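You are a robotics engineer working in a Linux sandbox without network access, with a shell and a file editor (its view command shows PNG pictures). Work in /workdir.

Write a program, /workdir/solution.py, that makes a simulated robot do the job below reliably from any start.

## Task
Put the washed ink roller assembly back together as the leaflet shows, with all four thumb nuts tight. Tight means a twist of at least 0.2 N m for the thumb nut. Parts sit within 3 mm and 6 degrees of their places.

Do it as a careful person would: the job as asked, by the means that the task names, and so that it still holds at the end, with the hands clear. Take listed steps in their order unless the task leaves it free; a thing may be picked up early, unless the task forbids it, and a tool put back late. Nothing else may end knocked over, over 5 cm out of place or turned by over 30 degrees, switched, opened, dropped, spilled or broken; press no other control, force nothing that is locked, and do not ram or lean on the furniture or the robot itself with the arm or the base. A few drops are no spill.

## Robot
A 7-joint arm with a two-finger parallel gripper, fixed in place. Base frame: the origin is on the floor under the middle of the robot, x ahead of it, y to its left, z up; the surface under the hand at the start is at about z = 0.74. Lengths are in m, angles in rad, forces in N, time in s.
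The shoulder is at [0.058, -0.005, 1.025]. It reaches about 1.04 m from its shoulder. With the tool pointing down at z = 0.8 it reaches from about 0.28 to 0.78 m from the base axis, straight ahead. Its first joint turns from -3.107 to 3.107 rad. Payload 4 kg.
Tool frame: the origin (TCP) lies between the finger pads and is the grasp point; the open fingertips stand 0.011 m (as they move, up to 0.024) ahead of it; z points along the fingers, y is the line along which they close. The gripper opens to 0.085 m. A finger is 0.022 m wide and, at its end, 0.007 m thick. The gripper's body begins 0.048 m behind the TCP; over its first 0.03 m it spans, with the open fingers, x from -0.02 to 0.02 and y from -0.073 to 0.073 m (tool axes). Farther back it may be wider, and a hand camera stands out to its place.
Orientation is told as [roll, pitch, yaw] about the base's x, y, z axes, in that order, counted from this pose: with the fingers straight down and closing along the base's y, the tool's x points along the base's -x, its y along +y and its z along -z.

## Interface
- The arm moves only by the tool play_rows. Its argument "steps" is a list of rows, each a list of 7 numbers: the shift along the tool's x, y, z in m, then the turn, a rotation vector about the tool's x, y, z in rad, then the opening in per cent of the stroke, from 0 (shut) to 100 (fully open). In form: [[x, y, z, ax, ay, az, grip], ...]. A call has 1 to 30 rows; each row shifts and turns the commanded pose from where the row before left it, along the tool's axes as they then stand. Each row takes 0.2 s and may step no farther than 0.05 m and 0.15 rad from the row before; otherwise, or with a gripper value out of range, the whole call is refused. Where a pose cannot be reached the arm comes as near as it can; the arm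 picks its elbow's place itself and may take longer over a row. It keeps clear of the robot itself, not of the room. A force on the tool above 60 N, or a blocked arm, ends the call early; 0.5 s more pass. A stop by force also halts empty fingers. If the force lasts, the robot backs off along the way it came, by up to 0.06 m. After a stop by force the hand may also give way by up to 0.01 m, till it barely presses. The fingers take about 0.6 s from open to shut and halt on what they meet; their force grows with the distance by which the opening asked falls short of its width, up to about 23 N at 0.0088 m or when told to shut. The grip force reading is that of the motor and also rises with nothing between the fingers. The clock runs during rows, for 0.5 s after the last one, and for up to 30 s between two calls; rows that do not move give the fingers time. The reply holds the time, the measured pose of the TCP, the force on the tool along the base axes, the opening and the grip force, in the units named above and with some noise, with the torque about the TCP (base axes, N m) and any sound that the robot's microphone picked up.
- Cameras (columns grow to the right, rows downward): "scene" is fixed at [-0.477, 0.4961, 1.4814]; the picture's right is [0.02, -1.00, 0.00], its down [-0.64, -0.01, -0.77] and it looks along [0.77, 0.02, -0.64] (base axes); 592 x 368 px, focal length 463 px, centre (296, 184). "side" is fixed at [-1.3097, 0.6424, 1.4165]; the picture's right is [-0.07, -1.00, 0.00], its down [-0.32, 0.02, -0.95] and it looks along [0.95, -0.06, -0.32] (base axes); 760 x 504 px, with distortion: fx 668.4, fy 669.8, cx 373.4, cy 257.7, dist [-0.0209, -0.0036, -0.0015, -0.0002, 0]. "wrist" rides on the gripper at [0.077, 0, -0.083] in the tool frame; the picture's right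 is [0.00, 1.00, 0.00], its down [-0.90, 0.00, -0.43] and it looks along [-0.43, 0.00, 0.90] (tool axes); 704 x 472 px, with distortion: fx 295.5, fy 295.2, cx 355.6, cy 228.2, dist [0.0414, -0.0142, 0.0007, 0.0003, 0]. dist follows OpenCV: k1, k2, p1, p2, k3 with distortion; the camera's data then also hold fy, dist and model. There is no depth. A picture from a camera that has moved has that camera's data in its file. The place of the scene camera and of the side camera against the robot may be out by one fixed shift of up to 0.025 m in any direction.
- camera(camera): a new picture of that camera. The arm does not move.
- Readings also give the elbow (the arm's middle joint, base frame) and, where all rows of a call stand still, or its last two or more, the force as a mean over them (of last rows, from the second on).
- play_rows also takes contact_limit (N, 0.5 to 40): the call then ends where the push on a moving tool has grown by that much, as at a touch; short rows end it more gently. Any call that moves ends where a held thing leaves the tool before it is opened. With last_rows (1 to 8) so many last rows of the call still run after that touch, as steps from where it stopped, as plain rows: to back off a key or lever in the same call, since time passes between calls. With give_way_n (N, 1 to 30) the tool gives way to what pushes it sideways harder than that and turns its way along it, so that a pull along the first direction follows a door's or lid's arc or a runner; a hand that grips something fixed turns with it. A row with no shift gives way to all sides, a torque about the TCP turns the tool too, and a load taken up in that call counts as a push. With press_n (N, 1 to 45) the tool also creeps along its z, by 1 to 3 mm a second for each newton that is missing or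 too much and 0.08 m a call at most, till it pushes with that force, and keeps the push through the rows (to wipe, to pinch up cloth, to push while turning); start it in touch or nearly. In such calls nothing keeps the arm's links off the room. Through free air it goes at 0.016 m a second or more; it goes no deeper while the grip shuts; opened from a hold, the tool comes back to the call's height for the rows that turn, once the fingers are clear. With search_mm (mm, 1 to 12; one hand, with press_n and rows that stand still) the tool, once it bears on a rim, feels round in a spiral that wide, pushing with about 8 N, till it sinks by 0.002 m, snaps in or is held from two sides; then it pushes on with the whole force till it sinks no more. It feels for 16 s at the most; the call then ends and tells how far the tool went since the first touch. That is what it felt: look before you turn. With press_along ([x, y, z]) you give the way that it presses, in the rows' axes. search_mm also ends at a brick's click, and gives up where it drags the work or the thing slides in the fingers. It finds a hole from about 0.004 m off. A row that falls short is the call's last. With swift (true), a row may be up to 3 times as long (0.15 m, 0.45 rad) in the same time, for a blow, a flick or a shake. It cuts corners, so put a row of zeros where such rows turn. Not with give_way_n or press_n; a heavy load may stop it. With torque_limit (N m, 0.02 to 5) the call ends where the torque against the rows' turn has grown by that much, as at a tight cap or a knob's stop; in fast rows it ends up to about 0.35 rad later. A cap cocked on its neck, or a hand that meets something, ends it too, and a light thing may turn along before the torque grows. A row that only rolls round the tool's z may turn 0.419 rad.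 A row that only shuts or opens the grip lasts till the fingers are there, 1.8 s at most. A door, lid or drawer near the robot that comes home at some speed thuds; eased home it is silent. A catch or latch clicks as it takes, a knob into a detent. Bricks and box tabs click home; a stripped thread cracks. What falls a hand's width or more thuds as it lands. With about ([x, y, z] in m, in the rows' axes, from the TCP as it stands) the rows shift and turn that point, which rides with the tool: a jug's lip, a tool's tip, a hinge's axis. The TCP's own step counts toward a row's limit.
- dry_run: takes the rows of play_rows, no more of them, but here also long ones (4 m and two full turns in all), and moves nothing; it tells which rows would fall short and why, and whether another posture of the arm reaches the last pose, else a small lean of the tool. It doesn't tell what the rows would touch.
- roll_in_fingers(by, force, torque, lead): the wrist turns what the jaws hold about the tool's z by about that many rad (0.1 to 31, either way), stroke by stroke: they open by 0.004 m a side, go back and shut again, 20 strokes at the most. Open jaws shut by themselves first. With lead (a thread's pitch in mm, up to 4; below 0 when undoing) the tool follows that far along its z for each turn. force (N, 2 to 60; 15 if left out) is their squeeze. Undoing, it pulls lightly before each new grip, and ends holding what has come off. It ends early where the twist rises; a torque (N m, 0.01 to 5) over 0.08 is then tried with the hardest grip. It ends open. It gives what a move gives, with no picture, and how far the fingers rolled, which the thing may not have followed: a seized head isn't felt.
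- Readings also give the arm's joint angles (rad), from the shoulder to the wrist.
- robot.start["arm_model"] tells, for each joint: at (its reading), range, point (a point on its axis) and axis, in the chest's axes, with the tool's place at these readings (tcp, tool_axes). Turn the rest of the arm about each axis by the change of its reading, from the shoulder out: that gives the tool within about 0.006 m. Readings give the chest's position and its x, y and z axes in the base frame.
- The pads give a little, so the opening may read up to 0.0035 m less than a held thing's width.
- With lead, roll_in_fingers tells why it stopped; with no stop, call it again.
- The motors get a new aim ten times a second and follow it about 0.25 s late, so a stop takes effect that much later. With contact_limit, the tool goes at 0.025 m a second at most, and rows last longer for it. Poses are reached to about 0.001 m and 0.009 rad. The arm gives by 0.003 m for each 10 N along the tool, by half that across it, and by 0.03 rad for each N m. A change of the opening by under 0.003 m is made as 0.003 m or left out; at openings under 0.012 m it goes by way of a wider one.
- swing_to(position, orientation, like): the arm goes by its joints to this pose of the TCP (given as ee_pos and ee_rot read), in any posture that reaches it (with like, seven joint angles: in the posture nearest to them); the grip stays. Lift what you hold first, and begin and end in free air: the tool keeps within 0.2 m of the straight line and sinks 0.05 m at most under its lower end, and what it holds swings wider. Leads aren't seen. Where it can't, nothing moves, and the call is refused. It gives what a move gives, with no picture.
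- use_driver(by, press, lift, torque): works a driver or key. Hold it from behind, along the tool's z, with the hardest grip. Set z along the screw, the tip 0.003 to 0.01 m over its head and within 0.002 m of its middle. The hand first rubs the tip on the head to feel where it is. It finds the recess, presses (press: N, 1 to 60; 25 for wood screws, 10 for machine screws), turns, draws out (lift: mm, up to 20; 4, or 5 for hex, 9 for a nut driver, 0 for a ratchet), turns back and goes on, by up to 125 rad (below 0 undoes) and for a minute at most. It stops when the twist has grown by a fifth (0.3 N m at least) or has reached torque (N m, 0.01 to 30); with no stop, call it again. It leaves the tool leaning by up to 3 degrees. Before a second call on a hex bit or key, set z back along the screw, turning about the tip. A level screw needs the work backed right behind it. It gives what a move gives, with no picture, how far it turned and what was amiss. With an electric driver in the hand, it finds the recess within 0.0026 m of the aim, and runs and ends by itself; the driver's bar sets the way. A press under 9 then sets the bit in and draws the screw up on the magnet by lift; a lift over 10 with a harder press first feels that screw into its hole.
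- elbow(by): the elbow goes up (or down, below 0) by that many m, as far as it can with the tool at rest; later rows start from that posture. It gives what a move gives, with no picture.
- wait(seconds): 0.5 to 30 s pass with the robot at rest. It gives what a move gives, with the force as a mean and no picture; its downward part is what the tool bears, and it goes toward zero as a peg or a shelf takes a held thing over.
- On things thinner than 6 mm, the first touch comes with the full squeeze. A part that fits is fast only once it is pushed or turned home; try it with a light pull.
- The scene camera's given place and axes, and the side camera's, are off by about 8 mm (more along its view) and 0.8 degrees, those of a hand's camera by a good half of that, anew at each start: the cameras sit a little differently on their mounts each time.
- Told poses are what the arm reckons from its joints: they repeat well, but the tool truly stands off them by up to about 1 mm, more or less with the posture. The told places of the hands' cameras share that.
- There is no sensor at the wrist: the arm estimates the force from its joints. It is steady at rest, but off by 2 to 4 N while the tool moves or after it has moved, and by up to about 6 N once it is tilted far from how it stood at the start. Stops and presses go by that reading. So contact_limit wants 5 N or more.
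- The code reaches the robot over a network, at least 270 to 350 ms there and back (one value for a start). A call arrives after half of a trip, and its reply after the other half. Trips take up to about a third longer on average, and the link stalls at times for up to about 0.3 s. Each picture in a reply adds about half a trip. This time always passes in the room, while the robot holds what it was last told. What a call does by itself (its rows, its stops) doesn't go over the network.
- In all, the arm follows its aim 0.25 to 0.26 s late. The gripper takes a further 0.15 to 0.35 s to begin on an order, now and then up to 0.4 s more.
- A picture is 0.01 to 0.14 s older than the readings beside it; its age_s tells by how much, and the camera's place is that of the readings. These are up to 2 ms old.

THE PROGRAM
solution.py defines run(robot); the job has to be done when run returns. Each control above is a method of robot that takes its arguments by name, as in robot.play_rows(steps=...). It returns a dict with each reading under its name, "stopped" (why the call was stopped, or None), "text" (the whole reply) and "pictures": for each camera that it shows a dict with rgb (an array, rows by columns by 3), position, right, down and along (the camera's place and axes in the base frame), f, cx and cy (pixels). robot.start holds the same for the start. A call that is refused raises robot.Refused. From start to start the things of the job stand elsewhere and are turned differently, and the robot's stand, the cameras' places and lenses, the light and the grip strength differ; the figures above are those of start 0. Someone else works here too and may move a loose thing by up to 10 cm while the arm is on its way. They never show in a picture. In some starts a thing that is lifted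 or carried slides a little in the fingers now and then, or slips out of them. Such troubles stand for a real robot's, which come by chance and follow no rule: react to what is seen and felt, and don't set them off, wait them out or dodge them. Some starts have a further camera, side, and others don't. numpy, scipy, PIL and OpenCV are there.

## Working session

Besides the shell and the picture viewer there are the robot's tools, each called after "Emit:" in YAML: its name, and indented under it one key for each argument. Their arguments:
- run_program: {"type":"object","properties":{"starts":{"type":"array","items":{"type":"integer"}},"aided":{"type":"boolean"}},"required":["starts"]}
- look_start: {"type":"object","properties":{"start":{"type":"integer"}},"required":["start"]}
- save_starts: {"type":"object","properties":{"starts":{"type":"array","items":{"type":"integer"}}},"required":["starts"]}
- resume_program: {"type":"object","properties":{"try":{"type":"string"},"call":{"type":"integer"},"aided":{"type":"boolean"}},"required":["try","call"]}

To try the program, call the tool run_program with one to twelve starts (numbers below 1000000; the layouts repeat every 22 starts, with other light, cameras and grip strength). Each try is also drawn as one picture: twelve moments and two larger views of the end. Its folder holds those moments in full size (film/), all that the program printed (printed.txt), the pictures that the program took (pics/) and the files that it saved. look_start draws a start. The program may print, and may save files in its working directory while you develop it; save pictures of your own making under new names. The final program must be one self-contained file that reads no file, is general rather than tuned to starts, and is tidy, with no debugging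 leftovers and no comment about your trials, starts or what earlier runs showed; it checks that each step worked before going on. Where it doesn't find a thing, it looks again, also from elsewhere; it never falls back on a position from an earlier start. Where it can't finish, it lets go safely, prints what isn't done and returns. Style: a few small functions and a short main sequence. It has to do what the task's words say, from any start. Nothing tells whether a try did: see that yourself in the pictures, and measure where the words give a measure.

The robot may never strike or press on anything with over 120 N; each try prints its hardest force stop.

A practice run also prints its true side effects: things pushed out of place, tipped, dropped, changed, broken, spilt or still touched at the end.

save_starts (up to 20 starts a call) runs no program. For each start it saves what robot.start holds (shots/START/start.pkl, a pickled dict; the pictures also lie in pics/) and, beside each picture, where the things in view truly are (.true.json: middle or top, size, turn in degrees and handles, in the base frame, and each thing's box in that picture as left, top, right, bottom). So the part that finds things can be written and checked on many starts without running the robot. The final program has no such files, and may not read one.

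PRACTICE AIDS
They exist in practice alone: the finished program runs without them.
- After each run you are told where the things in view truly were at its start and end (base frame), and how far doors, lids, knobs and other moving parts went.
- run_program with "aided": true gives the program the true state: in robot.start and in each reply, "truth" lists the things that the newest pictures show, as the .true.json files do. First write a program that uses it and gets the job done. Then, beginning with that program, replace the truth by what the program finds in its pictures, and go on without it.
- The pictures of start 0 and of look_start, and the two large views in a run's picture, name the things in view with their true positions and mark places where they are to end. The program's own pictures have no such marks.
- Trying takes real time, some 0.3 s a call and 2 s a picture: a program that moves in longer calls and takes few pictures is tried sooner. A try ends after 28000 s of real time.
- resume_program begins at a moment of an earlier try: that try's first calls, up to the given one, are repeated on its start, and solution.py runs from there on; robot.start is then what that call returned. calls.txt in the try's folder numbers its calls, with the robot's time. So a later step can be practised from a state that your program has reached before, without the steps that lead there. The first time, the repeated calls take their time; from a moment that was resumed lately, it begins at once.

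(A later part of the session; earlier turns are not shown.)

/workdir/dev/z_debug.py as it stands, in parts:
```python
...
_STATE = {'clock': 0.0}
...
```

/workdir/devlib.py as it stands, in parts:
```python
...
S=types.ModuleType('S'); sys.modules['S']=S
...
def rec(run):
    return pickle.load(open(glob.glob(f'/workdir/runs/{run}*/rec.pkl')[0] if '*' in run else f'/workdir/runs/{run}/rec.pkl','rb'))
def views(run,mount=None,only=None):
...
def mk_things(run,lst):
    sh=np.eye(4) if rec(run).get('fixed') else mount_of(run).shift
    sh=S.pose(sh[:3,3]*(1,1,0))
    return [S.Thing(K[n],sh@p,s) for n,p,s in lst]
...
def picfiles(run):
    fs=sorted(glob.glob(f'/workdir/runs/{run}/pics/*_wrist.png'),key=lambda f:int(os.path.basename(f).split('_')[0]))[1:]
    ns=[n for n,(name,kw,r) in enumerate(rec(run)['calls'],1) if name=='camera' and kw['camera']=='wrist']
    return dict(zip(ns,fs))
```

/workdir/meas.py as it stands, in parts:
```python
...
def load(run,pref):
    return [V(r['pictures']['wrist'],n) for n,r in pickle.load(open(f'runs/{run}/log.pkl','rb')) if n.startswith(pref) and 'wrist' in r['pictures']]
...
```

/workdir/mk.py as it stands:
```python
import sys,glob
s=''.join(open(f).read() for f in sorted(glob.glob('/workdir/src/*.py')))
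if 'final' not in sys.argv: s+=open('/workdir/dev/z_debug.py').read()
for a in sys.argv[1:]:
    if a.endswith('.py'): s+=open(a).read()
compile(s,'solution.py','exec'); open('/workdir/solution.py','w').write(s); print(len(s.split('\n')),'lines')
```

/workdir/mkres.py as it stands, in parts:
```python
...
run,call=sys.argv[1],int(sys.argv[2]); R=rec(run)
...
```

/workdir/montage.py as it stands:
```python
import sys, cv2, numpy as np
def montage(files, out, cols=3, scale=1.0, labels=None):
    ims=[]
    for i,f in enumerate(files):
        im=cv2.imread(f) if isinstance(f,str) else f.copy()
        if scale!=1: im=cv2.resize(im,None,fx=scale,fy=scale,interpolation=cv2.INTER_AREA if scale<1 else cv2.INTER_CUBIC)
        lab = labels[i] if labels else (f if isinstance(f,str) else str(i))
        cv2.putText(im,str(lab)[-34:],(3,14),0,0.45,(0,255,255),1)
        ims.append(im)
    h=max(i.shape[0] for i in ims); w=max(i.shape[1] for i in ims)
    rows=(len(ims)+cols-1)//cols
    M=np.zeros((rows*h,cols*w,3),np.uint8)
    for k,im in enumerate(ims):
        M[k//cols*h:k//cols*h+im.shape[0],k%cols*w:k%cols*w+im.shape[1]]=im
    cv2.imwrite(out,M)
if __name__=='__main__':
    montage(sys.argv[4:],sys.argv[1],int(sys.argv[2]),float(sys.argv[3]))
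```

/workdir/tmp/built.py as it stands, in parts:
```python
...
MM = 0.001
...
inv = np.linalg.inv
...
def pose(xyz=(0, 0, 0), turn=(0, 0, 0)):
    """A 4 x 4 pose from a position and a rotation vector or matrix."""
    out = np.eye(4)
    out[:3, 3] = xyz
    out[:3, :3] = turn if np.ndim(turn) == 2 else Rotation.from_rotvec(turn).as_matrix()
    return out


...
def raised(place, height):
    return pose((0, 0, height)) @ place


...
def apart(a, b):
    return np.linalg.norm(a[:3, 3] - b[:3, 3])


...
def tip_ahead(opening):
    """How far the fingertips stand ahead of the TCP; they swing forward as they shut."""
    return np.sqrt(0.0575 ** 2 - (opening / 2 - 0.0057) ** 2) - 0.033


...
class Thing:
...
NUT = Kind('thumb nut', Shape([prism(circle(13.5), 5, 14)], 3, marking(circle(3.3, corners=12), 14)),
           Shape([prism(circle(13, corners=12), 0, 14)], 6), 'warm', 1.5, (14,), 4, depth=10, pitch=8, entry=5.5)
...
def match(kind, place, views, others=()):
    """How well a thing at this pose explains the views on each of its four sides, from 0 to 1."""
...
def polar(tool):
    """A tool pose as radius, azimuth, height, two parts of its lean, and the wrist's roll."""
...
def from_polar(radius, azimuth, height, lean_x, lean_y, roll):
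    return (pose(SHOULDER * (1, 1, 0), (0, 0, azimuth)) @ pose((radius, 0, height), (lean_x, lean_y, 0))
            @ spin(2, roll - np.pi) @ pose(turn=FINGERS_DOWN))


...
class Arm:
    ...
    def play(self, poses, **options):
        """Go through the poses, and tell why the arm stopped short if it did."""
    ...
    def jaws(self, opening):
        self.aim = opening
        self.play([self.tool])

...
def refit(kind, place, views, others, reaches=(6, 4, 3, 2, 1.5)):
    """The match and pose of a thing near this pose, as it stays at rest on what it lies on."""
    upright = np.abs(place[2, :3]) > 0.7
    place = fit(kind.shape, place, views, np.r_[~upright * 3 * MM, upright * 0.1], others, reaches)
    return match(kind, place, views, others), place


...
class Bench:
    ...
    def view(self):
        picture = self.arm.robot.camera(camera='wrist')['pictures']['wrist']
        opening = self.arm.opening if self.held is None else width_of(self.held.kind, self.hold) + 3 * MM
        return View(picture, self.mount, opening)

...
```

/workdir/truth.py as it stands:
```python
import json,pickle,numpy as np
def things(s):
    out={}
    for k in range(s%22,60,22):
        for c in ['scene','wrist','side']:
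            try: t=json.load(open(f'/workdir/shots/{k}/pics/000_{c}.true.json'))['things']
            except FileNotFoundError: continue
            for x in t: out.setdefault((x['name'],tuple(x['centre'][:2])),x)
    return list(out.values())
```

```bash
cd /workdir && python - <<'EOF'
from devlib import *
for run in ('011_start57','014_start57','011_start44'):
    R=rec(run); print(run)
    last=None
    for n,(name,kw,r) in enumerate(R['calls'],1):
        if isinstance(r,dict) and name=='camera' and r.get('truth'):
            nuts=[x for x in r['truth'] if x['name']=='thumb nut' and x['centre'][2]>.82 and x['centre'][2]<.845]
            if nuts: print(n,[(x['centre'],x['turn'] if 'turn' in x else None) for x in nuts]); last=nuts[0]
    print(last)
print(rec('011_start57')['calls'][207][2]['text'])
EOF
cat runs/011_start57/calls.txt | tail -3; ls runs/011_start57
```

```text
011_start57
211 [([0.443, 0.453, 0.834], None)]
213 [([0.443, 0.453, 0.834], None)]
216 [([0.443, 0.453, 0.834], None)]
219 [([0.443, 0.453, 0.834], None)]
223 [([0.443, 0.453, 0.834], None)]
225 [([0.443, 0.453, 0.834], None)]
228 [([0.443, 0.453, 0.834], None)]
231 [([0.443, 0.453, 0.834], None)]
242 [([0.358, 0.381, 0.834], None), ([0.443, 0.453, 0.834], None)]
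244 [([0.358, 0.381, 0.834], None), ([0.443, 0.453, 0.834], None)]
247 [([0.358, 0.381, 0.834], None), ([0.443, 0.453, 0.834], None)]
251 [([0.358, 0.381, 0.834], None), ([0.443, 0.453, 0.834], None)]
255 [([0.358, 0.381, 0.834], None), ([0.443, 0.453, 0.834], None)]
257 [([0.358, 0.381, 0.834], None), ([0.443, 0.453, 0.834], None)]
259 [([0.358, 0.381, 0.834], None), ([0.443, 0.453, 0.834], None)]
261 [([0.358, 0.381, 0.834], None), ([0.443, 0.453, 0.834], None)]
264 [([0.358, 0.381, 0.834], None), ([0.443, 0.453, 0.834], None)]
267 [([0.358, 0.381, 0.834], None), ([0.443, 0.453, 0.834], None)]
276 [([0.358, 0.381, 0.834], None), ([0.443, 0.453, 0.834], None)]
278 [([0.358, 0.381, 0.834], None), ([0.443, 0.453, 0.834], None)]
281 [([0.358, 0.381, 0.834], None), ([0.443, 0.453, 0.834], None)]
284 [([0.358, 0.381, 0.834], None), ([0.443, 0.453, 0.834], None)]
288 [([0.358, 0.381, 0.834], None), ([0.443, 0.453, 0.834], None)]
290 [([0.358, 0.381, 0.834], None), ([0.443, 0.453, 0.834], None)]
293 [([0.358, 0.381, 0.834], None), ([0.443, 0.453, 0.834], None)]
296 [([0.358, 0.381, 0.834], None), ([0.443, 0.453, 0.834], None)]
308 [([0.265, 0.491, 0.834], None), ([0.358, 0.381, 0.834], None), ([0.443, 0.453, 0.834], None)]
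{'name': 'thumb nut', 'centre': [0.265, 0.491, 0.834], 'size': [0.026, 0.026, 0.014], 'yaw': 151.0, 'tilt': 0, 'foot_top_z': [0.827, 0.841]}
014_start57
143 [([0.443, 0.453, 0.834], None)]
{'name': 'thumb nut', 'centre': [0.443, 0.453, 0.834], 'size': [0.026, 0.026, 0.014], 'yaw': -132.0, 'tilt': 0, 'foot_top_z': [0.827, 0.841]}
011_start44
210 [([0.289, 0.446, 0.834], None)]
212 [([0.289, 0.446, 0.834], None)]
215 [([0.289, 0.446, 0.834], None)]
218 [([0.289, 0.446, 0.834], None)]
227 [([0.289, 0.446, 0.834], None), ([0.35, 0.54, 0.834], None)]
229 [([0.289, 0.446, 0.834], None), ([0.35, 0.54, 0.834], None)]
232 [([0.289, 0.446, 0.834], None), ([0.35, 0.54, 0.834], None)]
235 [([0.289, 0.446, 0.834], None), ([0.35, 0.54, 0.834], None)]
244 [([0.289, 0.446, 0.834], None), ([0.409, 0.367, 0.834], None), ([0.35, 0.54, 0.834], None)]
246 [([0.289, 0.446, 0.834], None), ([0.409, 0.367, 0.834], None), ([0.35, 0.54, 0.834], None)]
249 [([0.289, 0.446, 0.834], None), ([0.409, 0.367, 0.834], None), ([0.35, 0.54, 0.834], None)]
252 [([0.289, 0.446, 0.834], None), ([0.409, 0.367, 0.834], None), ([0.35, 0.54, 0.834], None)]
261 [([0.289, 0.446, 0.834], None), ([0.409, 0.367, 0.834], None), ([0.35, 0.54, 0.834], None)]
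263 [([0.289, 0.446, 0.834], None), ([0.409, 0.367, 0.834], None), ([0.35, 0.54, 0.834], None)]
265 [([0.289, 0.446, 0.834], None), ([0.409, 0.367, 0.834], None), ([0.35, 0.54, 0.834], None)]
267 [([0.289, 0.446, 0.834], None), ([0.409, 0.367, 0.834], None), ([0.35, 0.54, 0.834], None)]
269 [([0.289, 0.446, 0.834], None), ([0.409, 0.367, 0.834], None), ([0.35, 0.54, 0.834], None)]
271 [([0.289, 0.446, 0.834], None), ([0.409, 0.367, 0.834], None), ([0.35, 0.54, 0.834], None)]
273 [([0.289, 0.446, 0.834], None), ([0.409, 0.367, 0.834], None), ([0.35, 0.54, 0.834], None)]
275 [([0.289, 0.446, 0.834], None), ([0.409, 0.367, 0.834], None), ([0.35, 0.54, 0.834], None)]
277 [([0.289, 0.446, 0.834], None), ([0.409, 0.367, 0.834], None), ([0.35, 0.54, 0.834], None)]
279 [([0.289, 0.446, 0.834], None), ([0.409, 0.367, 0.834], None), ([0.35, 0.54, 0.834], None)]
281 [([0.289, 0.446, 0.834], None), ([0.409, 0.367, 0.834], None), ([0.35, 0.54, 0.834], None)]
283 [([0.289, 0.446, 0.834], None), ([0.409, 0.367, 0.834], None), ([0.35, 0.54, 0.834], None)]
285 [([0.289, 0.446, 0.834], None), ([0.409, 0.367, 0.834], None), ([0.35, 0.54, 0.834], None)]
287 [([0.289, 0.446, 0.834], None), ([0.409, 0.367, 0.834], None), ([0.35, 0.54, 0.834], None)]
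289 [([0.289, 0.446, 0.834], None), ([0.409, 0.367, 0.834], None), ([0.35, 0.54, 0.834], None)]
291 [([0.289, 0.446, 0.834], None), ([0.409, 0.367, 0.834], None), ([0.35, 0.54, 0.834], None)]
293 [([0.289, 0.446, 0.834], None), ([0.409, 0.367, 0.834], None), ([0.35, 0.54, 0.834], None)]
295 [([0.289, 0.446, 0.834], None), ([0.409, 0.367, 0.834], None), ([0.35, 0.54, 0.834], None)]
297 [([0.289, 0.446, 0.834], None), ([0.409, 0.367, 0.834], None), ([0.35, 0.54, 0.834], None)]
299 [([0.289, 0.446, 0.834], None), ([0.409, 0.367, 0.834], None), ([0.35, 0.54, 0.834], None)]
301 [([0.289, 0.446, 0.834], None), ([0.409, 0.367, 0.834], None), ([0.35, 0.54, 0.834], None)]
303 [([0.289, 0.446, 0.834], None), ([0.409, 0.367, 0.834], None), ([0.35, 0.54, 0.834], None)]
305 [([0.289, 0.446, 0.834], None), ([0.409, 0.367, 0.834], None), ([0.35, 0.54, 0.834], None)]
307 [([0.289, 0.446, 0.834], None), ([0.409, 0.367, 0.834], None), ([0.35, 0.54, 0.834], None)]
309 [([0.289, 0.446, 0.834], None), ([0.409, 0.367, 0.834], None), ([0.35, 0.54, 0.834], None)]
311 [([0.289, 0.446, 0.834], None), ([0.409, 0.367, 0.834], None), ([0.35, 0.54, 0.834], None)]
313 [([0.289, 0.446, 0.834], None), ([0.409, 0.367, 0.834], None), ([0.35, 0.54, 0.834], None)]
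315 [([0.289, 0.446, 0.834], None), ([0.409, 0.367, 0.834], None), ([0.35, 0.54, 0.834], None)]
317 [([0.289, 0.446, 0.834], None), ([0.409, 0.367, 0.834], None), ([0.35, 0.54, 0.834], None)]
319 [([0.289, 0.446, 0.834], None), ([0.409, 0.367, 0.834], None), ([0.35, 0.54, 0.834], None)]
321 [([0.289, 0.446, 0.834], None), ([0.409, 0.367, 0.834], None), ([0.35, 0.54, 0.834], None)]
323 [([0.289, 0.446, 0.834], None), ([0.409, 0.367, 0.834], None), ([0.35, 0.54, 0.834], None)]
325 [([0.289, 0.446, 0.834], None), ([0.409, 0.367, 0.834], None), ([0.35, 0.54, 0.834], None)]
327 [([0.289, 0.446, 0.834], None), ([0.409, 0.367, 0.834], None), ([0.35, 0.54, 0.834], None)]
329 [([0.289, 0.446, 0.834], None), ([0.409, 0.367, 0.834], None), ([0.35, 0.54, 0.834], None)]
331 [([0.289, 0.446, 0.834], None), ([0.409, 0.367, 0.834], None), ([0.35, 0.54, 0.834], None)]
333 [([0.289, 0.446, 0.834], None), ([0.409, 0.367, 0.834], None), ([0.35, 0.54, 0.834], None)]
335 [([0.289, 0.446, 0.834], None), ([0.409, 0.367, 0.834], None), ([0.35, 0.54, 0.834], None)]
337 [([0.289, 0.446, 0.834], None), ([0.409, 0.367, 0.834], None), ([0.35, 0.54, 0.834], None)]
339 [([0.289, 0.446, 0.834], None), ([0.409, 0.367, 0.834], None), ([0.35, 0.54, 0.834], None)]
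341 [([0.289, 0.446, 0.834], None), ([0.409, 0.367, 0.834], None), ([0.35, 0.54, 0.834], None)]
343 [([0.289, 0.446, 0.834], None), ([0.409, 0.367, 0.834], None), ([0.35, 0.54, 0.834], None)]
345 [([0.289, 0.446, 0.834], None), ([0.409, 0.367, 0.834], None), ([0.35, 0.54, 0.834], None)]
347 [([0.289, 0.446, 0.834], None), ([0.409, 0.367, 0.834], None), ([0.35, 0.54, 0.834], None)]
349 [([0.289, 0.446, 0.834], None), ([0.409, 0.367, 0.834], None), ([0.35, 0.54, 0.834], None)]
351 [([0.289, 0.446, 0.834], None), ([0.409, 0.367, 0.834], None), ([0.35, 0.54, 0.834], None)]
353 [([0.289, 0.446, 0.834], None), ([0.409, 0.367, 0.834], None), ([0.35, 0.54, 0.834], None)]
355 [([0.289, 0.446, 0.834], None), ([0.409, 0.367, 0.834], None), ([0.35, 0.54, 0.834], None)]
357 [([0.289, 0.446, 0.834], None), ([0.409, 0.367, 0.834], None), ([0.35, 0.54, 0.834], None)]
359 [([0.289, 0.446, 0.834], None), ([0.409, 0.367, 0.834], None), ([0.35, 0.54, 0.834], None)]
361 [([0.289, 0.446, 0.834], None), ([0.409, 0.367, 0.834], None), ([0.35, 0.54, 0.834], None)]
363 [([0.289, 0.446, 0.834], None), ([0.409, 0.367, 0.834], None), ([0.35, 0.54, 0.834], None)]
365 [([0.289, 0.446, 0.834], None), ([0.409, 0.367, 0.834], None), ([0.35, 0.54, 0.834], None)]
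367 [([0.289, 0.446, 0.834], None), ([0.409, 0.367, 0.834], None), ([0.35, 0.54, 0.834], None)]
369 [([0.289, 0.446, 0.834], None), ([0.409, 0.367, 0.834], None), ([0.35, 0.54, 0.834], None)]
371 [([0.289, 0.446, 0.834], None), ([0.409, 0.367, 0.834], None), ([0.35, 0.54, 0.834], None)]
373 [([0.289, 0.446, 0.834], None), ([0.409, 0.367, 0.834], None), ([0.35, 0.54, 0.834], None)]
375 [([0.289, 0.446, 0.834], None), ([0.409, 0.367, 0.834], None), ([0.35, 0.54, 0.834], None)]
377 [([0.289, 0.446, 0.834], None), ([0.409, 0.367, 0.834], None), ([0.35, 0.54, 0.834], None)]
379 [([0.289, 0.446, 0.834], None), ([0.409, 0.367, 0.834], None), ([0.35, 0.54, 0.834], None)]
381 [([0.289, 0.446, 0.834], None), ([0.409, 0.367, 0.834], None), ([0.35, 0.54, 0.834], None)]
383 [([0.289, 0.446, 0.834], None), ([0.409, 0.367, 0.834], None), ([0.35, 0.54, 0.834], None)]
385 [([0.289, 0.446, 0.834], None), ([0.409, 0.367, 0.834], None), ([0.35, 0.54, 0.834], None)]
387 [([0.289, 0.446, 0.834], None), ([0.409, 0.367, 0.834], None), ([0.35, 0.54, 0.834], None)]
389 [([0.289, 0.446, 0.834], None), ([0.409, 0.367, 0.834], None), ([0.35, 0.54, 0.834], None)]
391 [([0.289, 0.446, 0.834], None), ([0.409, 0.367, 0.834], None), ([0.35, 0.54, 0.834], None)]
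393 [([0.289, 0.446, 0.834], None), ([0.409, 0.367, 0.834], None), ([0.35, 0.54, 0.834], None)]
395 [([0.289, 0.446, 0.834], None), ([0.409, 0.367, 0.834], None), ([0.35, 0.54, 0.834], None)]
397 [([0.289, 0.446, 0.834], None), ([0.409, 0.367, 0.834], None), ([0.35, 0.54, 0.834], None)]
399 [([0.289, 0.446, 0.834], None), ([0.409, 0.367, 0.834], None), ([0.35, 0.54, 0.834], None)]
401 [([0.289, 0.446, 0.834], None), ([0.409, 0.367, 0.834], None), ([0.35, 0.54, 0.834], None)]
403 [([0.289, 0.446, 0.834], None), ([0.409, 0.367, 0.834], None), ([0.35, 0.54, 0.834], None)]
405 [([0.289, 0.446, 0.834], None), ([0.409, 0.367, 0.834], None), ([0.35, 0.54, 0.834], None)]
407 [([0.289, 0.446, 0.834], None), ([0.409, 0.367, 0.834], None), ([0.35, 0.54, 0.834], None)]
409 [([0.289, 0.446, 0.834], None), ([0.409, 0.367, 0.834], None), ([0.35, 0.54, 0.834], None)]
411 [([0.289, 0.446, 0.834], None), ([0.409, 0.367, 0.834], None), ([0.35, 0.54, 0.834], None)]
413 [([0.289, 0.446, 0.834], None), ([0.409, 0.367, 0.834], None), ([0.35, 0.54, 0.834], None)]
415 [([0.289, 0.446, 0.834], None), ([0.409, 0.367, 0.834], None), ([0.35, 0.54, 0.834], None)]
417 [([0.289, 0.446, 0.834], None), ([0.409, 0.367, 0.834], None), ([0.35, 0.54, 0.834], None)]
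419 [([0.289, 0.446, 0.834], None), ([0.409, 0.367, 0.834], None), ([0.35, 0.54, 0.834], None)]
421 [([0.289, 0.446, 0.834], None), ([0.409, 0.367, 0.834], None), ([0.35, 0.54, 0.834], None)]
423 [([0.289, 0.446, 0.834], None), ([0.409, 0.367, 0.834], None), ([0.35, 0.54, 0.834], None)]
425 [([0.289, 0.446, 0.834], None), ([0.409, 0.367, 0.834], None), ([0.35, 0.54, 0.834], None)]
427 [([0.289, 0.446, 0.834], None), ([0.409, 0.367, 0.834], None), ([0.35, 0.54, 0.834], None)]
429 [([0.289, 0.446, 0.834], None), ([0.409, 0.367, 0.834], None), ([0.35, 0.54, 0.834], None)]
431 [([0.289, 0.446, 0.834], None), ([0.409, 0.367, 0.834], None), ([0.35, 0.54, 0.834], None)]
433 [([0.289, 0.446, 0.834], None), ([0.409, 0.367, 0.834], None), ([0.35, 0.54, 0.834], None)]
435 [([0.289, 0.446, 0.834], None), ([0.409, 0.367, 0.834], None), ([0.35, 0.54, 0.834], None)]
{'name': 'thumb nut', 'centre': [0.289, 0.446, 0.834], 'size': [0.026, 0.026, 0.014], 'yaw': -173.0, 'tilt': 0, 'foot_top_z': [0.827, 0.841]}
clock: 690.1
ee_pos: [0.4428, 0.4522, 0.8564]
ee_rot: [-0.002, 0.009, -2.654]
wrist_force: [-0.2, 2.1, -1.5]
mean force: [-0.14, 2.25, -1.54]
moment: [-0.29, -0.1, -0.02]
opening: 0.0363
gripper_force: 0.0
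joint angles: [0.817, 0.833, -0.099, 1.213, 0.086, 1.091, -0.436]
elbow: [0.2769, 0.2229, 1.3079]
chest position: [0.0, -0.0001, 1.0249]
chest axes: [[1.0, 0.0, 0.0], [0.0, 1.0, 0.0], [0.0, 0.0, 1.0]]
fingers rolled: 6.475
strokes: 6
stopped: the twist at the wrist rose to the torque asked for
307 1675.7 s play_rows
308 1676.1 s camera
309 1680.7 s play_rows
calls.txt
film
film.png
pics
printed.txt
rec.pkl
solution.py
trace.txt
```

```bash
cd /workdir && python - <<'EOF'
from devlib import *
for run,n in (('011_start57',211),('011_start57',308),('011_start44',244),('014_start57',143)):
    r=rec(run)['calls'][n-1][2]
    print(run,n,[(x['centre'][:2],x['yaw']) for x in r['truth'] if x['name']=='thumb nut' and .82<x['centre'][2]<.845])
EOF
cat > dev/x_nut2.py <<'EOF'
def go(bench):
    arm = bench.arm
    nut = [t for t in bench.things if t.kind is NUT and t.seat is not None][-1]
    over = raised(nut.pose, (4 - 6) * MM + tip_ahead(0.026))
    def tool_at(roll, up=0): return raised(from_polar(*polar(over)[:3], 0, 0, roll), up)
    def yaw():
        bench.view()
        return [x['yaw'] for x in _STATE['truth'] if x['name'] == 'thumb nut' and x['centre'][2] > 0.82]
    arm.aim = 0.036
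    arm.go(tool_at(0, 0.05)); arm.go(tool_at(0))
    print('leaning gave', yaw())
    for k in range(2):
        s = arm.call('roll_in_fingers', by=3, force=30, torque=0.35, lead=0.01)
        print('roll', (s or '')[:30], arm.reading.get('fingers rolled'), yaw())
        arm.jaws(0.036); arm.go(tool_at(0))
    # undo and redo in small steps
    arm.jaws(0)
    for k in range(1, 9):
        arm.play([tool_at(0.1 * k)]); print('undo %.0f' % (k * 5.73), arm.reading['moment'][2], yaw())
    arm.jaws(0.036); arm.jaws(0)
    for k in range(1, 33):
        arm.play([tool_at(0.8 - 0.04 * k)]); print('%.0f' % (k * 2.29), arm.reading['moment'][2], yaw()[0], end=' | ')
    arm.jaws(0.036)
    print(arm.reading['moment'][2], yaw())
EOF
python - <<'EOF'
import re
s=open('/workdir/mkres.py').read()
print('ok')
EOF
python mkres.py 011_start57 204 dev/x_nut2.py
```

```text
011_start57 211 [([0.443, 0.453], -127.0)]
011_start57 308 [([0.265, 0.491], 151.0), ([0.358, 0.381], 34.0), ([0.443, 0.453], -127.0)]
011_start44 244 [([0.289, 0.446], -173.0), ([0.409, 0.367], -83.0), ([0.35, 0.54], 64.0)]
014_start57 143 [([0.443, 0.453], -132.0)]
ok
1366 lines
event ('step', 204, 'tighten')
```

Emit:
resume_program:
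  try: "014_start57"
  call: 347
  aided: true

```text
start 57: the program ran to its end; ended at 1014 s after 98 calls; force stops 0; side effects: none; picture: runs/015_start57/film.png
truly, at the start (base frame, m): roller frame middle [0.354, 0.472, 0.789], turned -50.0 degrees; drip pan middle [0.303, 0.288, 0.748], turned 12.0 degrees; bronze bearing middle [0.474, 0.518, 0.758], turned 166.0 degrees; bronze bearing middle [0.237, 0.598, 0.758], turned -92.0 degrees; nylon bearing middle [0.35, 0.839, 0.758], turned -47.0 degrees; nylon bearing middle [0.167, 0.511, 0.758], turned -93.0 degrees; bronze bearing middle [0.103, 0.686, 0.758], turned -19.0 degrees; bronze bearing middle [0.277, 0.379, 0.758], turned 128.0 degrees; rubber roller middle [0.524, 0.26, 0.769], turned -59.0 degrees; copper roller middle [0.588, 0.299, 0.769], turned -59.0 degrees; rubber roller middle [0.46, 0.222, 0.769], turned -59.0 degrees; keeper bar middle [0.127, 0.627, 0.745], turned 138.0 degrees; keeper bar middle [0.082, 0.517, 0.745], turned 51.0 degrees; thumb nut middle [-0.02, 0.733, 0.747], turned -160.0 degrees; thumb nut middle [0.087, 0.808, 0.747], turned 108.0 degrees; thumb nut middle [0.406, 0.143, 0.747], turned -109.0 degrees
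truly, at the end (base frame, m): roller frame middle [0.354, 0.472, 0.789], turned -50.0 degrees; drip pan middle [0.353, 0.472, 0.762], turned 131.0 degrees; bronze bearing middle [0.379, 0.398, 0.799], turned -49.0 degrees; bronze bearing middle [0.329, 0.546, 0.799], turned -50.0 degrees; nylon bearing middle [0.307, 0.527, 0.799], turned -50.0 degrees; nylon bearing middle [0.401, 0.417, 0.799], turned -49.0 degrees; bronze bearing middle [0.285, 0.508, 0.799], turned -49.0 degrees; bronze bearing middle [0.422, 0.436, 0.799], turned 130.0 degrees; rubber roller middle [0.334, 0.451, 0.792], turned 131.0 degrees; copper roller middle [0.354, 0.472, 0.81], turned 130.0 degrees; rubber roller middle [0.376, 0.49, 0.792], turned 130.0 degrees; keeper bar middle [0.401, 0.417, 0.822], turned 130.0 degrees; keeper bar middle [0.307, 0.527, 0.822], turned -50.0 degrees; thumb nut middle [-0.02, 0.733, 0.747], turned -160.0 degrees; thumb nut middle [0.087, 0.808, 0.747], turned 108.0 degrees; thumb nut middle [0.443, 0.453, 0.834], turned -134.0 degrees
leaning gave [-132.0]
roll  3.002 [-133.0]
roll  3.002 [-134.0]
undo 6 0.06 [-134.0]
undo 11 0.04 [-134.0]
undo 17 0.13 [-134.0]
undo 23 -0.43 [-133.0]
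undo 29 -0.19 [-133.0]
undo 34 -0.3 [-133.0]
undo 40 -0.06 [-132.0]
undo 46 -0.1 [-132.0]
2 0.18 -132.0 | 5 0.07 -132.0 | 7 0.07 -132.0 | 9 0.05 -132.0 | 11 0.07 -132.0 | 14 0.02 -132.0 | 16 -0.06 -132.0 | 18 -0.05 -132.0 | 21 -0.07 -132.0 | 23 -0.02 -132.0 | 25 0.17 -132.0 | 27 0.31 -132.0 | 30 0.4 -133.0 | 32 0.27 -133.0 | 34 0.25 -133.0 | 37 0.32 -133.0 | 39 0.17 -133.0 | 41 0.21 -133.0 | 44 0.07 -134.0 | 46 0.19 -134.0 | 48 0.11 -134.0 | 50 0.15 -134.0 | 53 0.08 -134.0 | 55 0.08 -134.0 | 57 0.11 -134.0 | 60 0.03 -134.0 | 62 0.03 -134.0 | 64 -0.02 -134.0 | 66 -0.11 -133.0 | 69 -0.07 -133.0 | 71 0.14 -133.0 | 73 0.17 -133.0 | -0.03 [-134.0]
things 19 clock 1013 cpu 3 rss 113
```

```bash
cd /workdir && cat truth.py t6.py | head -90; python - <<'EOF'
import json
d=json.load(open('/workdir/shots/20/pics/'+sorted(__import__('os').listdir('/workdir/shots/20/pics'))[2])) if 0 else None
import os; print(os.listdir('/workdir/shots/20/pics'))
EOF
```

```text
import json,pickle,numpy as np
def things(s):
    out={}
    for k in range(s%22,60,22):
        for c in ['scene','wrist','side']:
            try: t=json.load(open(f'/workdir/shots/{k}/pics/000_{c}.true.json'))['things']
            except FileNotFoundError: continue
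            for x in t: out.setdefault((x['name'],tuple(x['centre'][:2])),x)
    return list(out.values())
from t5 import *
b=bench_of('009_start57')
t=max(b.loose(S.NYLON),key=lambda t:t.pose[1,3]); L=b.loose(S.LEAFLET)[0]
for hold in S.holds(t):
    tool=t.pose@S.inv(hold); w=S.width_of(t.kind,hold)
    span=np.linalg.norm(S.wrist_of(tool))
    if span<.75:
        h=S.hand_shape(round((w+.01)*1000),True); d=L.kind.bulk.distance(S.apply(S.inv(L.pose)@tool,h.points))
        print(round(w,3),S.polar(tool).round(2),'span %.3f'%span,[bool(S.reachable(x)) for x in (tool,S.backed(tool,.065),S.raised(tool,.03))],[round(1000*b.room(S.backed(tool,k),w+.01,t)) for k in (0,.02,.04,.065)],(h.points[d.argmin()]*1000).round(),(S.apply(S.inv(L.pose)@tool,h.points[d.argmin()])*1000).round())
['000_wrist.true.json', '000_scene.png', '000_side.true.json', '000_wrist.json', '000_scene.json', '000_scene.true.json', '000_wrist.png', '000_side.json', '000_side.png']
```

```bash
cd /workdir && python - <<'EOF'
from devlib import *
ims=[]
for run,n in (('011_start50',71),('011_start64',55),('011_start26',227)):
    ims.append(cv2.imread(picfiles(run)[n])[::-1,::-1].copy())
R=rec('011_start57')
ns=[e[1] for e in R['events'] if e[0]=='gripped' and e[2] in('rubber roller','copper roller')]
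ims.append(cv2.imread(picfiles('011_start57')[ns[-1]-3])[::-1,::-1].copy())
montage(ims,'tmp/a.png',2,1.0)
EOF
```

```text
(no output)
```

View /workdir/tmp/a.png

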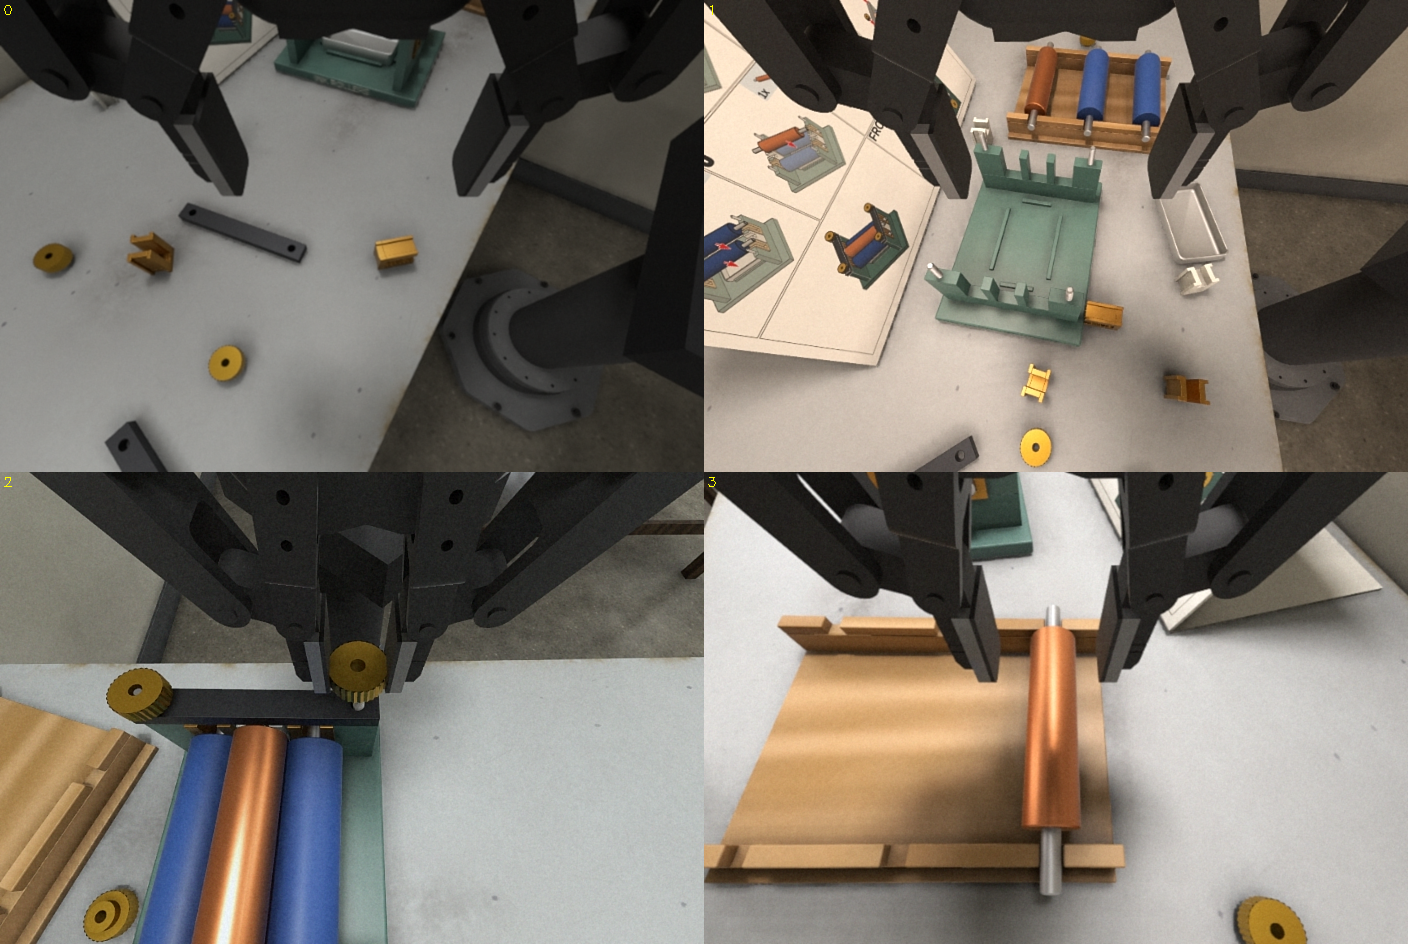

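```bash
cd /workdir && python - <<'EOF'
from devlib import *
R=rec('015_start57')
print([round(r['opening']*1000,1) for n,kw,r in R['calls'] if n=='play_rows'][-34:])
EOF
cat > t11.py <<'EOF'
from devlib import *
MM=.001
for s in sys.argv[1:]:
    run=s; R=rec(run); ev=[e for e in R['events'] if e[0]=='checked' and e[2]>=0][:17]
    V=views(run,only={e[1] for e in ev}); print(run)
    for e in ev:
        if e[1] not in V: continue
        th=mk_things(run,e[3]); t=th[e[2]]; v=V[e[1]]; o=[x for x in th if x is not t]
        if t.seat is None: continue
        sc=[S.refit(t.kind,S.raised(t.pose,z*MM),[v],o,(2,1.5)) for z in (0,3,6,10,20,30)]
        print('  %-8s'%t.kind.name[:8],'%.2f |'%S.match(t.kind,t.pose,[v],o),' '.join('%.2f/%.1f'%(a,S.apart(p,S.raised(t.pose,z*MM))*1000) for (a,p),z in zip(sc,(0,3,6,10,20,30))))
EOF
python t11.py 011_start57 011_start44 011_start26
```

```text
[25.7, 25.7, 25.7, 25.7, 25.7, 25.7, 25.1, 25.1, 24.8, 24.4, 24.1, 23.8, 24.1, 24.4, 24.8, 24.8, 25.1, 25.1, 25.7, 25.7, 25.7, 25.7, 25.7, 25.7, 25.7, 25.7, 25.1, 25.1, 24.8, 24.4, 24.4, 24.1, 24.1, 36.0]
011_start57
  drip pan 0.52 | 0.63/0.6 0.49/0.3 0.24/0.3 0.00/0.4 0.00/0.3 0.00/0.5
  bronze b 0.27 | 0.54/1.1 0.27/0.5 0.31/0.3 0.20/0.5 0.22/0.9 0.12/1.0
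  bronze b 0.40 | 0.47/0.7 0.26/1.5 0.29/1.1 0.20/0.7 0.19/0.5 0.11/0.8
  bronze b 0.40 | 0.49/0.6 0.28/0.4 0.33/0.6 0.28/1.1 0.19/0.2 0.13/0.4
  bronze b 0.44 | 0.49/0.4 0.28/0.5 0.33/1.3 0.25/0.9 0.15/0.4 0.08/1.0
  nylon be 0.50 | 0.71/0.7 0.27/0.6 0.36/0.1 0.30/0.3 0.30/1.2 0.23/0.5
  nylon be 0.50 | 0.70/0.6 0.28/1.0 0.33/0.5 0.31/0.2 0.26/0.6 0.18/0.4
  rubber r 0.31 | 0.46/0.6 0.28/0.8 0.22/0.3 0.21/0.5 0.09/0.2 0.00/0.1
  rubber r 0.20 | 0.34/0.4 0.32/0.8 0.13/0.1 0.13/0.7 0.00/0.9 0.00/0.5
  copper r 0.42 | 0.51/0.5 0.40/0.4 0.30/0.0 0.28/0.6 0.12/0.3 0.00/0.2
  keeper b 0.55 | 0.55/0.0 0.46/0.1 0.36/0.1 0.30/0.4 0.14/0.6 0.10/0.3
  keeper b 0.53 | 0.62/0.7 0.47/0.7 0.31/0.6 0.25/0.5 0.15/0.5 0.13/0.2
  thumb nu 0.41 | 0.58/1.0 0.34/1.3 0.15/0.3 0.15/0.3 0.09/0.9 0.10/0.4
  thumb nu 0.62 | 0.66/0.3 0.46/1.0 0.20/0.7 0.16/0.2 0.07/0.5 0.00/0.6
  thumb nu 0.36 | 0.55/1.0 0.25/1.1 0.17/0.3 0.17/0.3 0.13/0.2 0.16/0.3
  thumb nu 0.60 | 0.63/0.5 0.41/1.1 0.19/0.5 0.17/0.1 0.08/0.1 0.00/0.5
011_start44
  drip pan 0.61 | 0.62/0.2 0.43/0.3 0.00/0.2 0.00/0.3 0.00/0.8 0.00/0.7
  bronze b 0.31 | 0.45/0.9 0.31/2.0 0.30/1.0 0.23/0.8 0.17/0.9 0.10/0.4
  bronze b 0.29 | 0.46/0.9 0.25/0.9 0.25/0.4 0.26/0.5 0.19/1.6 0.18/0.2
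  bronze b 0.33 | 0.37/0.7 0.24/1.5 0.25/1.0 0.19/0.5 0.17/1.2 0.12/0.5
  bronze b 0.35 | 0.49/0.8 0.36/1.0 0.33/0.7 0.31/0.2 0.22/1.2 0.17/1.1
  nylon be 0.49 | 0.67/0.7 0.27/0.5 0.36/0.4 0.34/0.6 0.22/0.7 0.00/0.2
  nylon be 0.62 | 0.64/0.3 0.26/0.6 0.33/0.7 0.33/0.9 0.00/0.7 0.00/0.4
  rubber r 0.18 | 0.46/1.2 0.28/0.6 0.11/0.4 0.15/1.0 0.09/0.6 0.00/0.5
  rubber r 0.35 | 0.37/0.5 0.26/0.4 0.19/0.7 0.19/0.5 0.12/1.1 0.11/0.4
  copper r 0.40 | 0.48/0.2 0.34/0.1 0.25/0.5 0.16/0.9 0.15/0.3 0.12/0.2
  keeper b 0.39 | 0.49/0.6 0.35/0.4 0.29/0.3 0.24/0.4 0.16/0.6 0.11/0.1
  keeper b 0.34 | 0.50/1.0 0.34/0.6 0.30/0.2 0.22/0.6 0.11/0.6 0.07/0.7
  thumb nu 0.24 | 0.61/1.3 0.22/0.8 0.24/0.5 0.22/1.2 0.10/0.3 0.00/0.2
  thumb nu 0.43 | 0.56/0.8 0.19/0.7 0.18/0.6 0.17/0.4 0.07/0.4 0.00/0.4
  thumb nu 0.30 | 0.61/1.0 0.17/0.4 0.26/1.1 0.23/0.9 0.10/0.3 0.11/0.6
  thumb nu 0.56 | 0.59/0.4 0.48/1.0 0.20/1.3 0.21/0.3 0.15/0.8 0.08/0.6
011_start26
  drip pan 0.50 | 0.60/0.7 0.39/0.2 0.00/0.9 0.00/0.6 0.00/0.9 0.00/0.1
  bronze b 0.51 | 0.61/0.5 0.38/1.5 0.35/0.7 0.31/0.5 0.17/0.4 0.18/0.7
  bronze b 0.57 | 0.58/0.4 0.48/1.1 0.34/1.7 0.27/0.5 0.32/0.2 0.21/0.2
  bronze b 0.43 | 0.63/0.8 0.34/0.6 0.38/1.2 0.34/0.9 0.28/0.6 0.16/0.4
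  bronze b 0.58 | 0.57/0.3 0.47/1.1 0.32/0.9 0.29/0.4 0.30/0.4 0.20/0.7
  nylon be 0.59 | 0.60/0.2 0.51/1.2 0.31/1.0 0.29/0.3 0.29/0.3 0.00/0.8
  nylon be 0.53 | 0.63/0.6 0.55/1.1 0.35/1.2 0.33/0.7 0.33/0.3 0.00/0.4
  rubber r 0.32 | 0.47/0.8 0.32/0.2 0.22/0.5 0.20/0.6 0.13/0.2 0.00/0.7
  rubber r 0.47 | 0.49/0.5 0.33/0.3 0.25/0.5 0.18/0.7 0.12/0.1 0.00/0.4
  copper r 0.47 | 0.60/0.7 0.38/0.5 0.31/0.3 0.25/0.5 0.11/0.4 0.13/0.2
  keeper b 0.52 | 0.61/0.3 0.43/0.3 0.36/0.3 0.31/0.4 0.22/0.7 0.15/0.3
  keeper b 0.63 | 0.64/0.0 0.48/0.1 0.41/0.4 0.28/0.5 0.19/0.9 0.12/0.6
  thumb nu 0.42 | 0.42/0.3 0.00/0.0 0.00/0.0 0.15/1.0 0.00/0.6 0.00/0.1
  thumb nu 0.62 | 0.65/0.3 0.47/1.0 0.27/1.2 0.26/0.3 0.00/0.7 0.00/0.5
  thumb nu 0.46 | 0.58/0.6 0.37/1.2 0.20/0.9 0.16/0.5 0.09/0.8 0.00/0.5
```

```bash
cd /workdir && for s in 57 44 26 50 64 33; do echo -n "$s: "; grep "# frame" runs/011_start$s/trace.txt | sed 's/.*match \([0-9.]*\).*/\1/' | head -40 | tr '\n' ' '; echo; done
cat > t12.py <<'EOF'
from devlib import *
MM=.001
rng=np.random.default_rng(0)
for run in sys.argv[1:]:
    R=rec(run); ev=[e for e in R['events'] if e[0]=='checked' and e[2]>=0][:17:3]
    V=views(run,only={e[1] for e in ev}); print(run)
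    for e in ev:
        if e[1] not in V: continue
        th=mk_things(run,e[3]); v=V[e[1]]; F=[t for t in th if t.kind is S.FRAME][0]
        def at(p): return [t if t.seat is None else S.Thing(t.kind,p@t.seat) for t in th if t is not F]
        good=S.refit(S.FRAME,F.pose,[v],at(F.pose))[0]; bad=[]
        for k in range(24):
            a=rng.choice([0,np.pi/2,np.pi,-np.pi/2,rng.uniform(0,6.3)]); d=rng.uniform(.006,.05)
            p=F.pose@S.pose((d*np.cos(a),d*np.sin(a),0)); s,q=S.refit(S.FRAME,p,[v],at(p))
            if S.apart(q,F.pose)>.002: bad.append((round(s,2),round(S.apart(q,F.pose)*1000)))
        print('  %.2f'%good,sorted(bad)[::-1][:4])
EOF
python t12.py 011_start57 011_start44
```

```text
57: 0.55 0.60 0.57 0.61 0.63 0.67 0.59 0.62 0.64 0.66 0.61 0.61 0.61 0.64 0.50 0.58 0.53 0.52 0.58 0.60 0.60 0.59 0.60 0.64 0.47 0.42 0.53 0.57 0.43 0.52 0.53 0.52 
44: 0.49 0.53 0.53 0.60 0.50 0.54 0.56 0.59 0.57 0.55 0.56 0.59 0.56 0.57 0.59 0.60 0.48 0.57 0.57 0.56 0.52 0.53 0.59 0.54 0.51 0.48 0.41 0.57 0.49 0.51 0.50 0.37 
26: 0.56 0.55 0.58 0.61 0.58 0.60 0.55 0.56 0.56 0.57 0.60 0.61 0.53 0.54 0.60 0.57 0.58 0.59 0.57 0.59 0.59 0.64 0.65 0.62 0.50 0.50 0.43 0.58 0.45 0.54 0.48 
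50: 0.58 0.61 0.61 0.63 0.66 0.65 0.55 0.58 
64: 0.61 0.08 0.07 0.07 0.06 0.07 0.07 0.06 
33: 0.69 0.40 0.00 0.35 0.00 0.36 0.00 0.35 0.00 0.34 0.00 0.30 0.17 0.35 0.17 0.32 0.17 
011_start57
  0.51 [(0.17, 34), (0.17, 9), (0.17, 8), (0.16, 36)]
  0.55 [(0.25, 12), (0.25, 6), (0.19, 47), (0.19, 47)]
  0.61 [(0.28, 42), (0.26, 40), (0.25, 9), (0.23, 17)]
  0.62 [(0.25, 43), (0.22, 28), (0.21, 49), (0.21, 9)]
  0.38 [(0.27, 4), (0.19, 46), (0.18, 49), (0.18, 12)]
  0.53 [(0.46, 32), (0.46, 14), (0.44, 33), (0.43, 44)]
011_start44
  0.45 [(0.25, 9), (0.22, 29), (0.2, 29), (0.19, 29)]
  0.56 [(0.23, 11), (0.2, 11), (0.16, 14), (0.16, 9)]
  0.55 [(0.27, 6), (0.22, 16), (0.21, 12), (0.21, 12)]
  0.57 [(0.21, 6), (0.2, 16), (0.19, 22), (0.12, 35)]
  0.43 [(0.15, 46), (0.15, 38), (0.15, 38), (0.14, 40)]
  0.53 [(0.3, 18), (0.25, 11), (0.24, 47), (0.24, 8)]
```

```bash
cd /workdir && cp -r src src_v2 && python - <<'EOF'
from devlib import *
for s in (0,3,7,20):
    T=truth.things(s); print(sorted({x['name'] for x in T}) if s==0 else '')
    r=[x for x in T if 'rack' in x['name'] or 'cradle' in x['name'] or 'stand' in x['name'] or 'leaf' in x['name']]
    print([(x['name'],x['centre'],x['size'],x['yaw']) for x in r])
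for run in ('011_start57','011_start44','011_start26','011_start50'):
    e=[e for e in rec(run)['events'] if e[0]=='step'][0]; th=mk_things(run,e[3]); R=[t for t in th if t.kind is S.RACK][0]; L=[t for t in th if t.kind is S.LEAFLET][0]
    print([(S.inv(R.pose)@t.pose)[:3,3].round(4).tolist() for t in th if 'roller' in t.kind.name and t.kind is not S.FRAME], L.pose[:3,3].round(3), round(yaw(L.pose)))
for s in (57,44,26,50): print([(x['name'],x['centre'],x['size'],x['yaw']) for x in truth.things(s) if 'leaf' in x['name'] or 'instr' in x['name']])
EOF
```

```text
['bronze bearing', 'copper roller', 'drip pan', 'keeper bar', 'nylon bearing', 'roller frame', 'rubber roller', 'thumb nut']
[]

[]

[]

[]
[[0.0005, 0.0006, 0.029], [0.0006, 0.0756, 0.029], [-0.0002, -0.0743, 0.029]] [0.469 0.566 0.739] 46
[[0.0002, 0.0757, 0.029], [0.0003, 0.0006, 0.029], [-0.0001, -0.0742, 0.029]] [0.469 0.568 0.74 ] 46
[[0.0001, 0.0008, 0.029], [0.0002, 0.0758, 0.029], [-0.0001, -0.0741, 0.029]] [0.605 0.501 0.739] 45
[[0.0007, 0.0008, 0.029]] [0.725 0.006 0.74 ] 1
[]
[]
[]
[]
```

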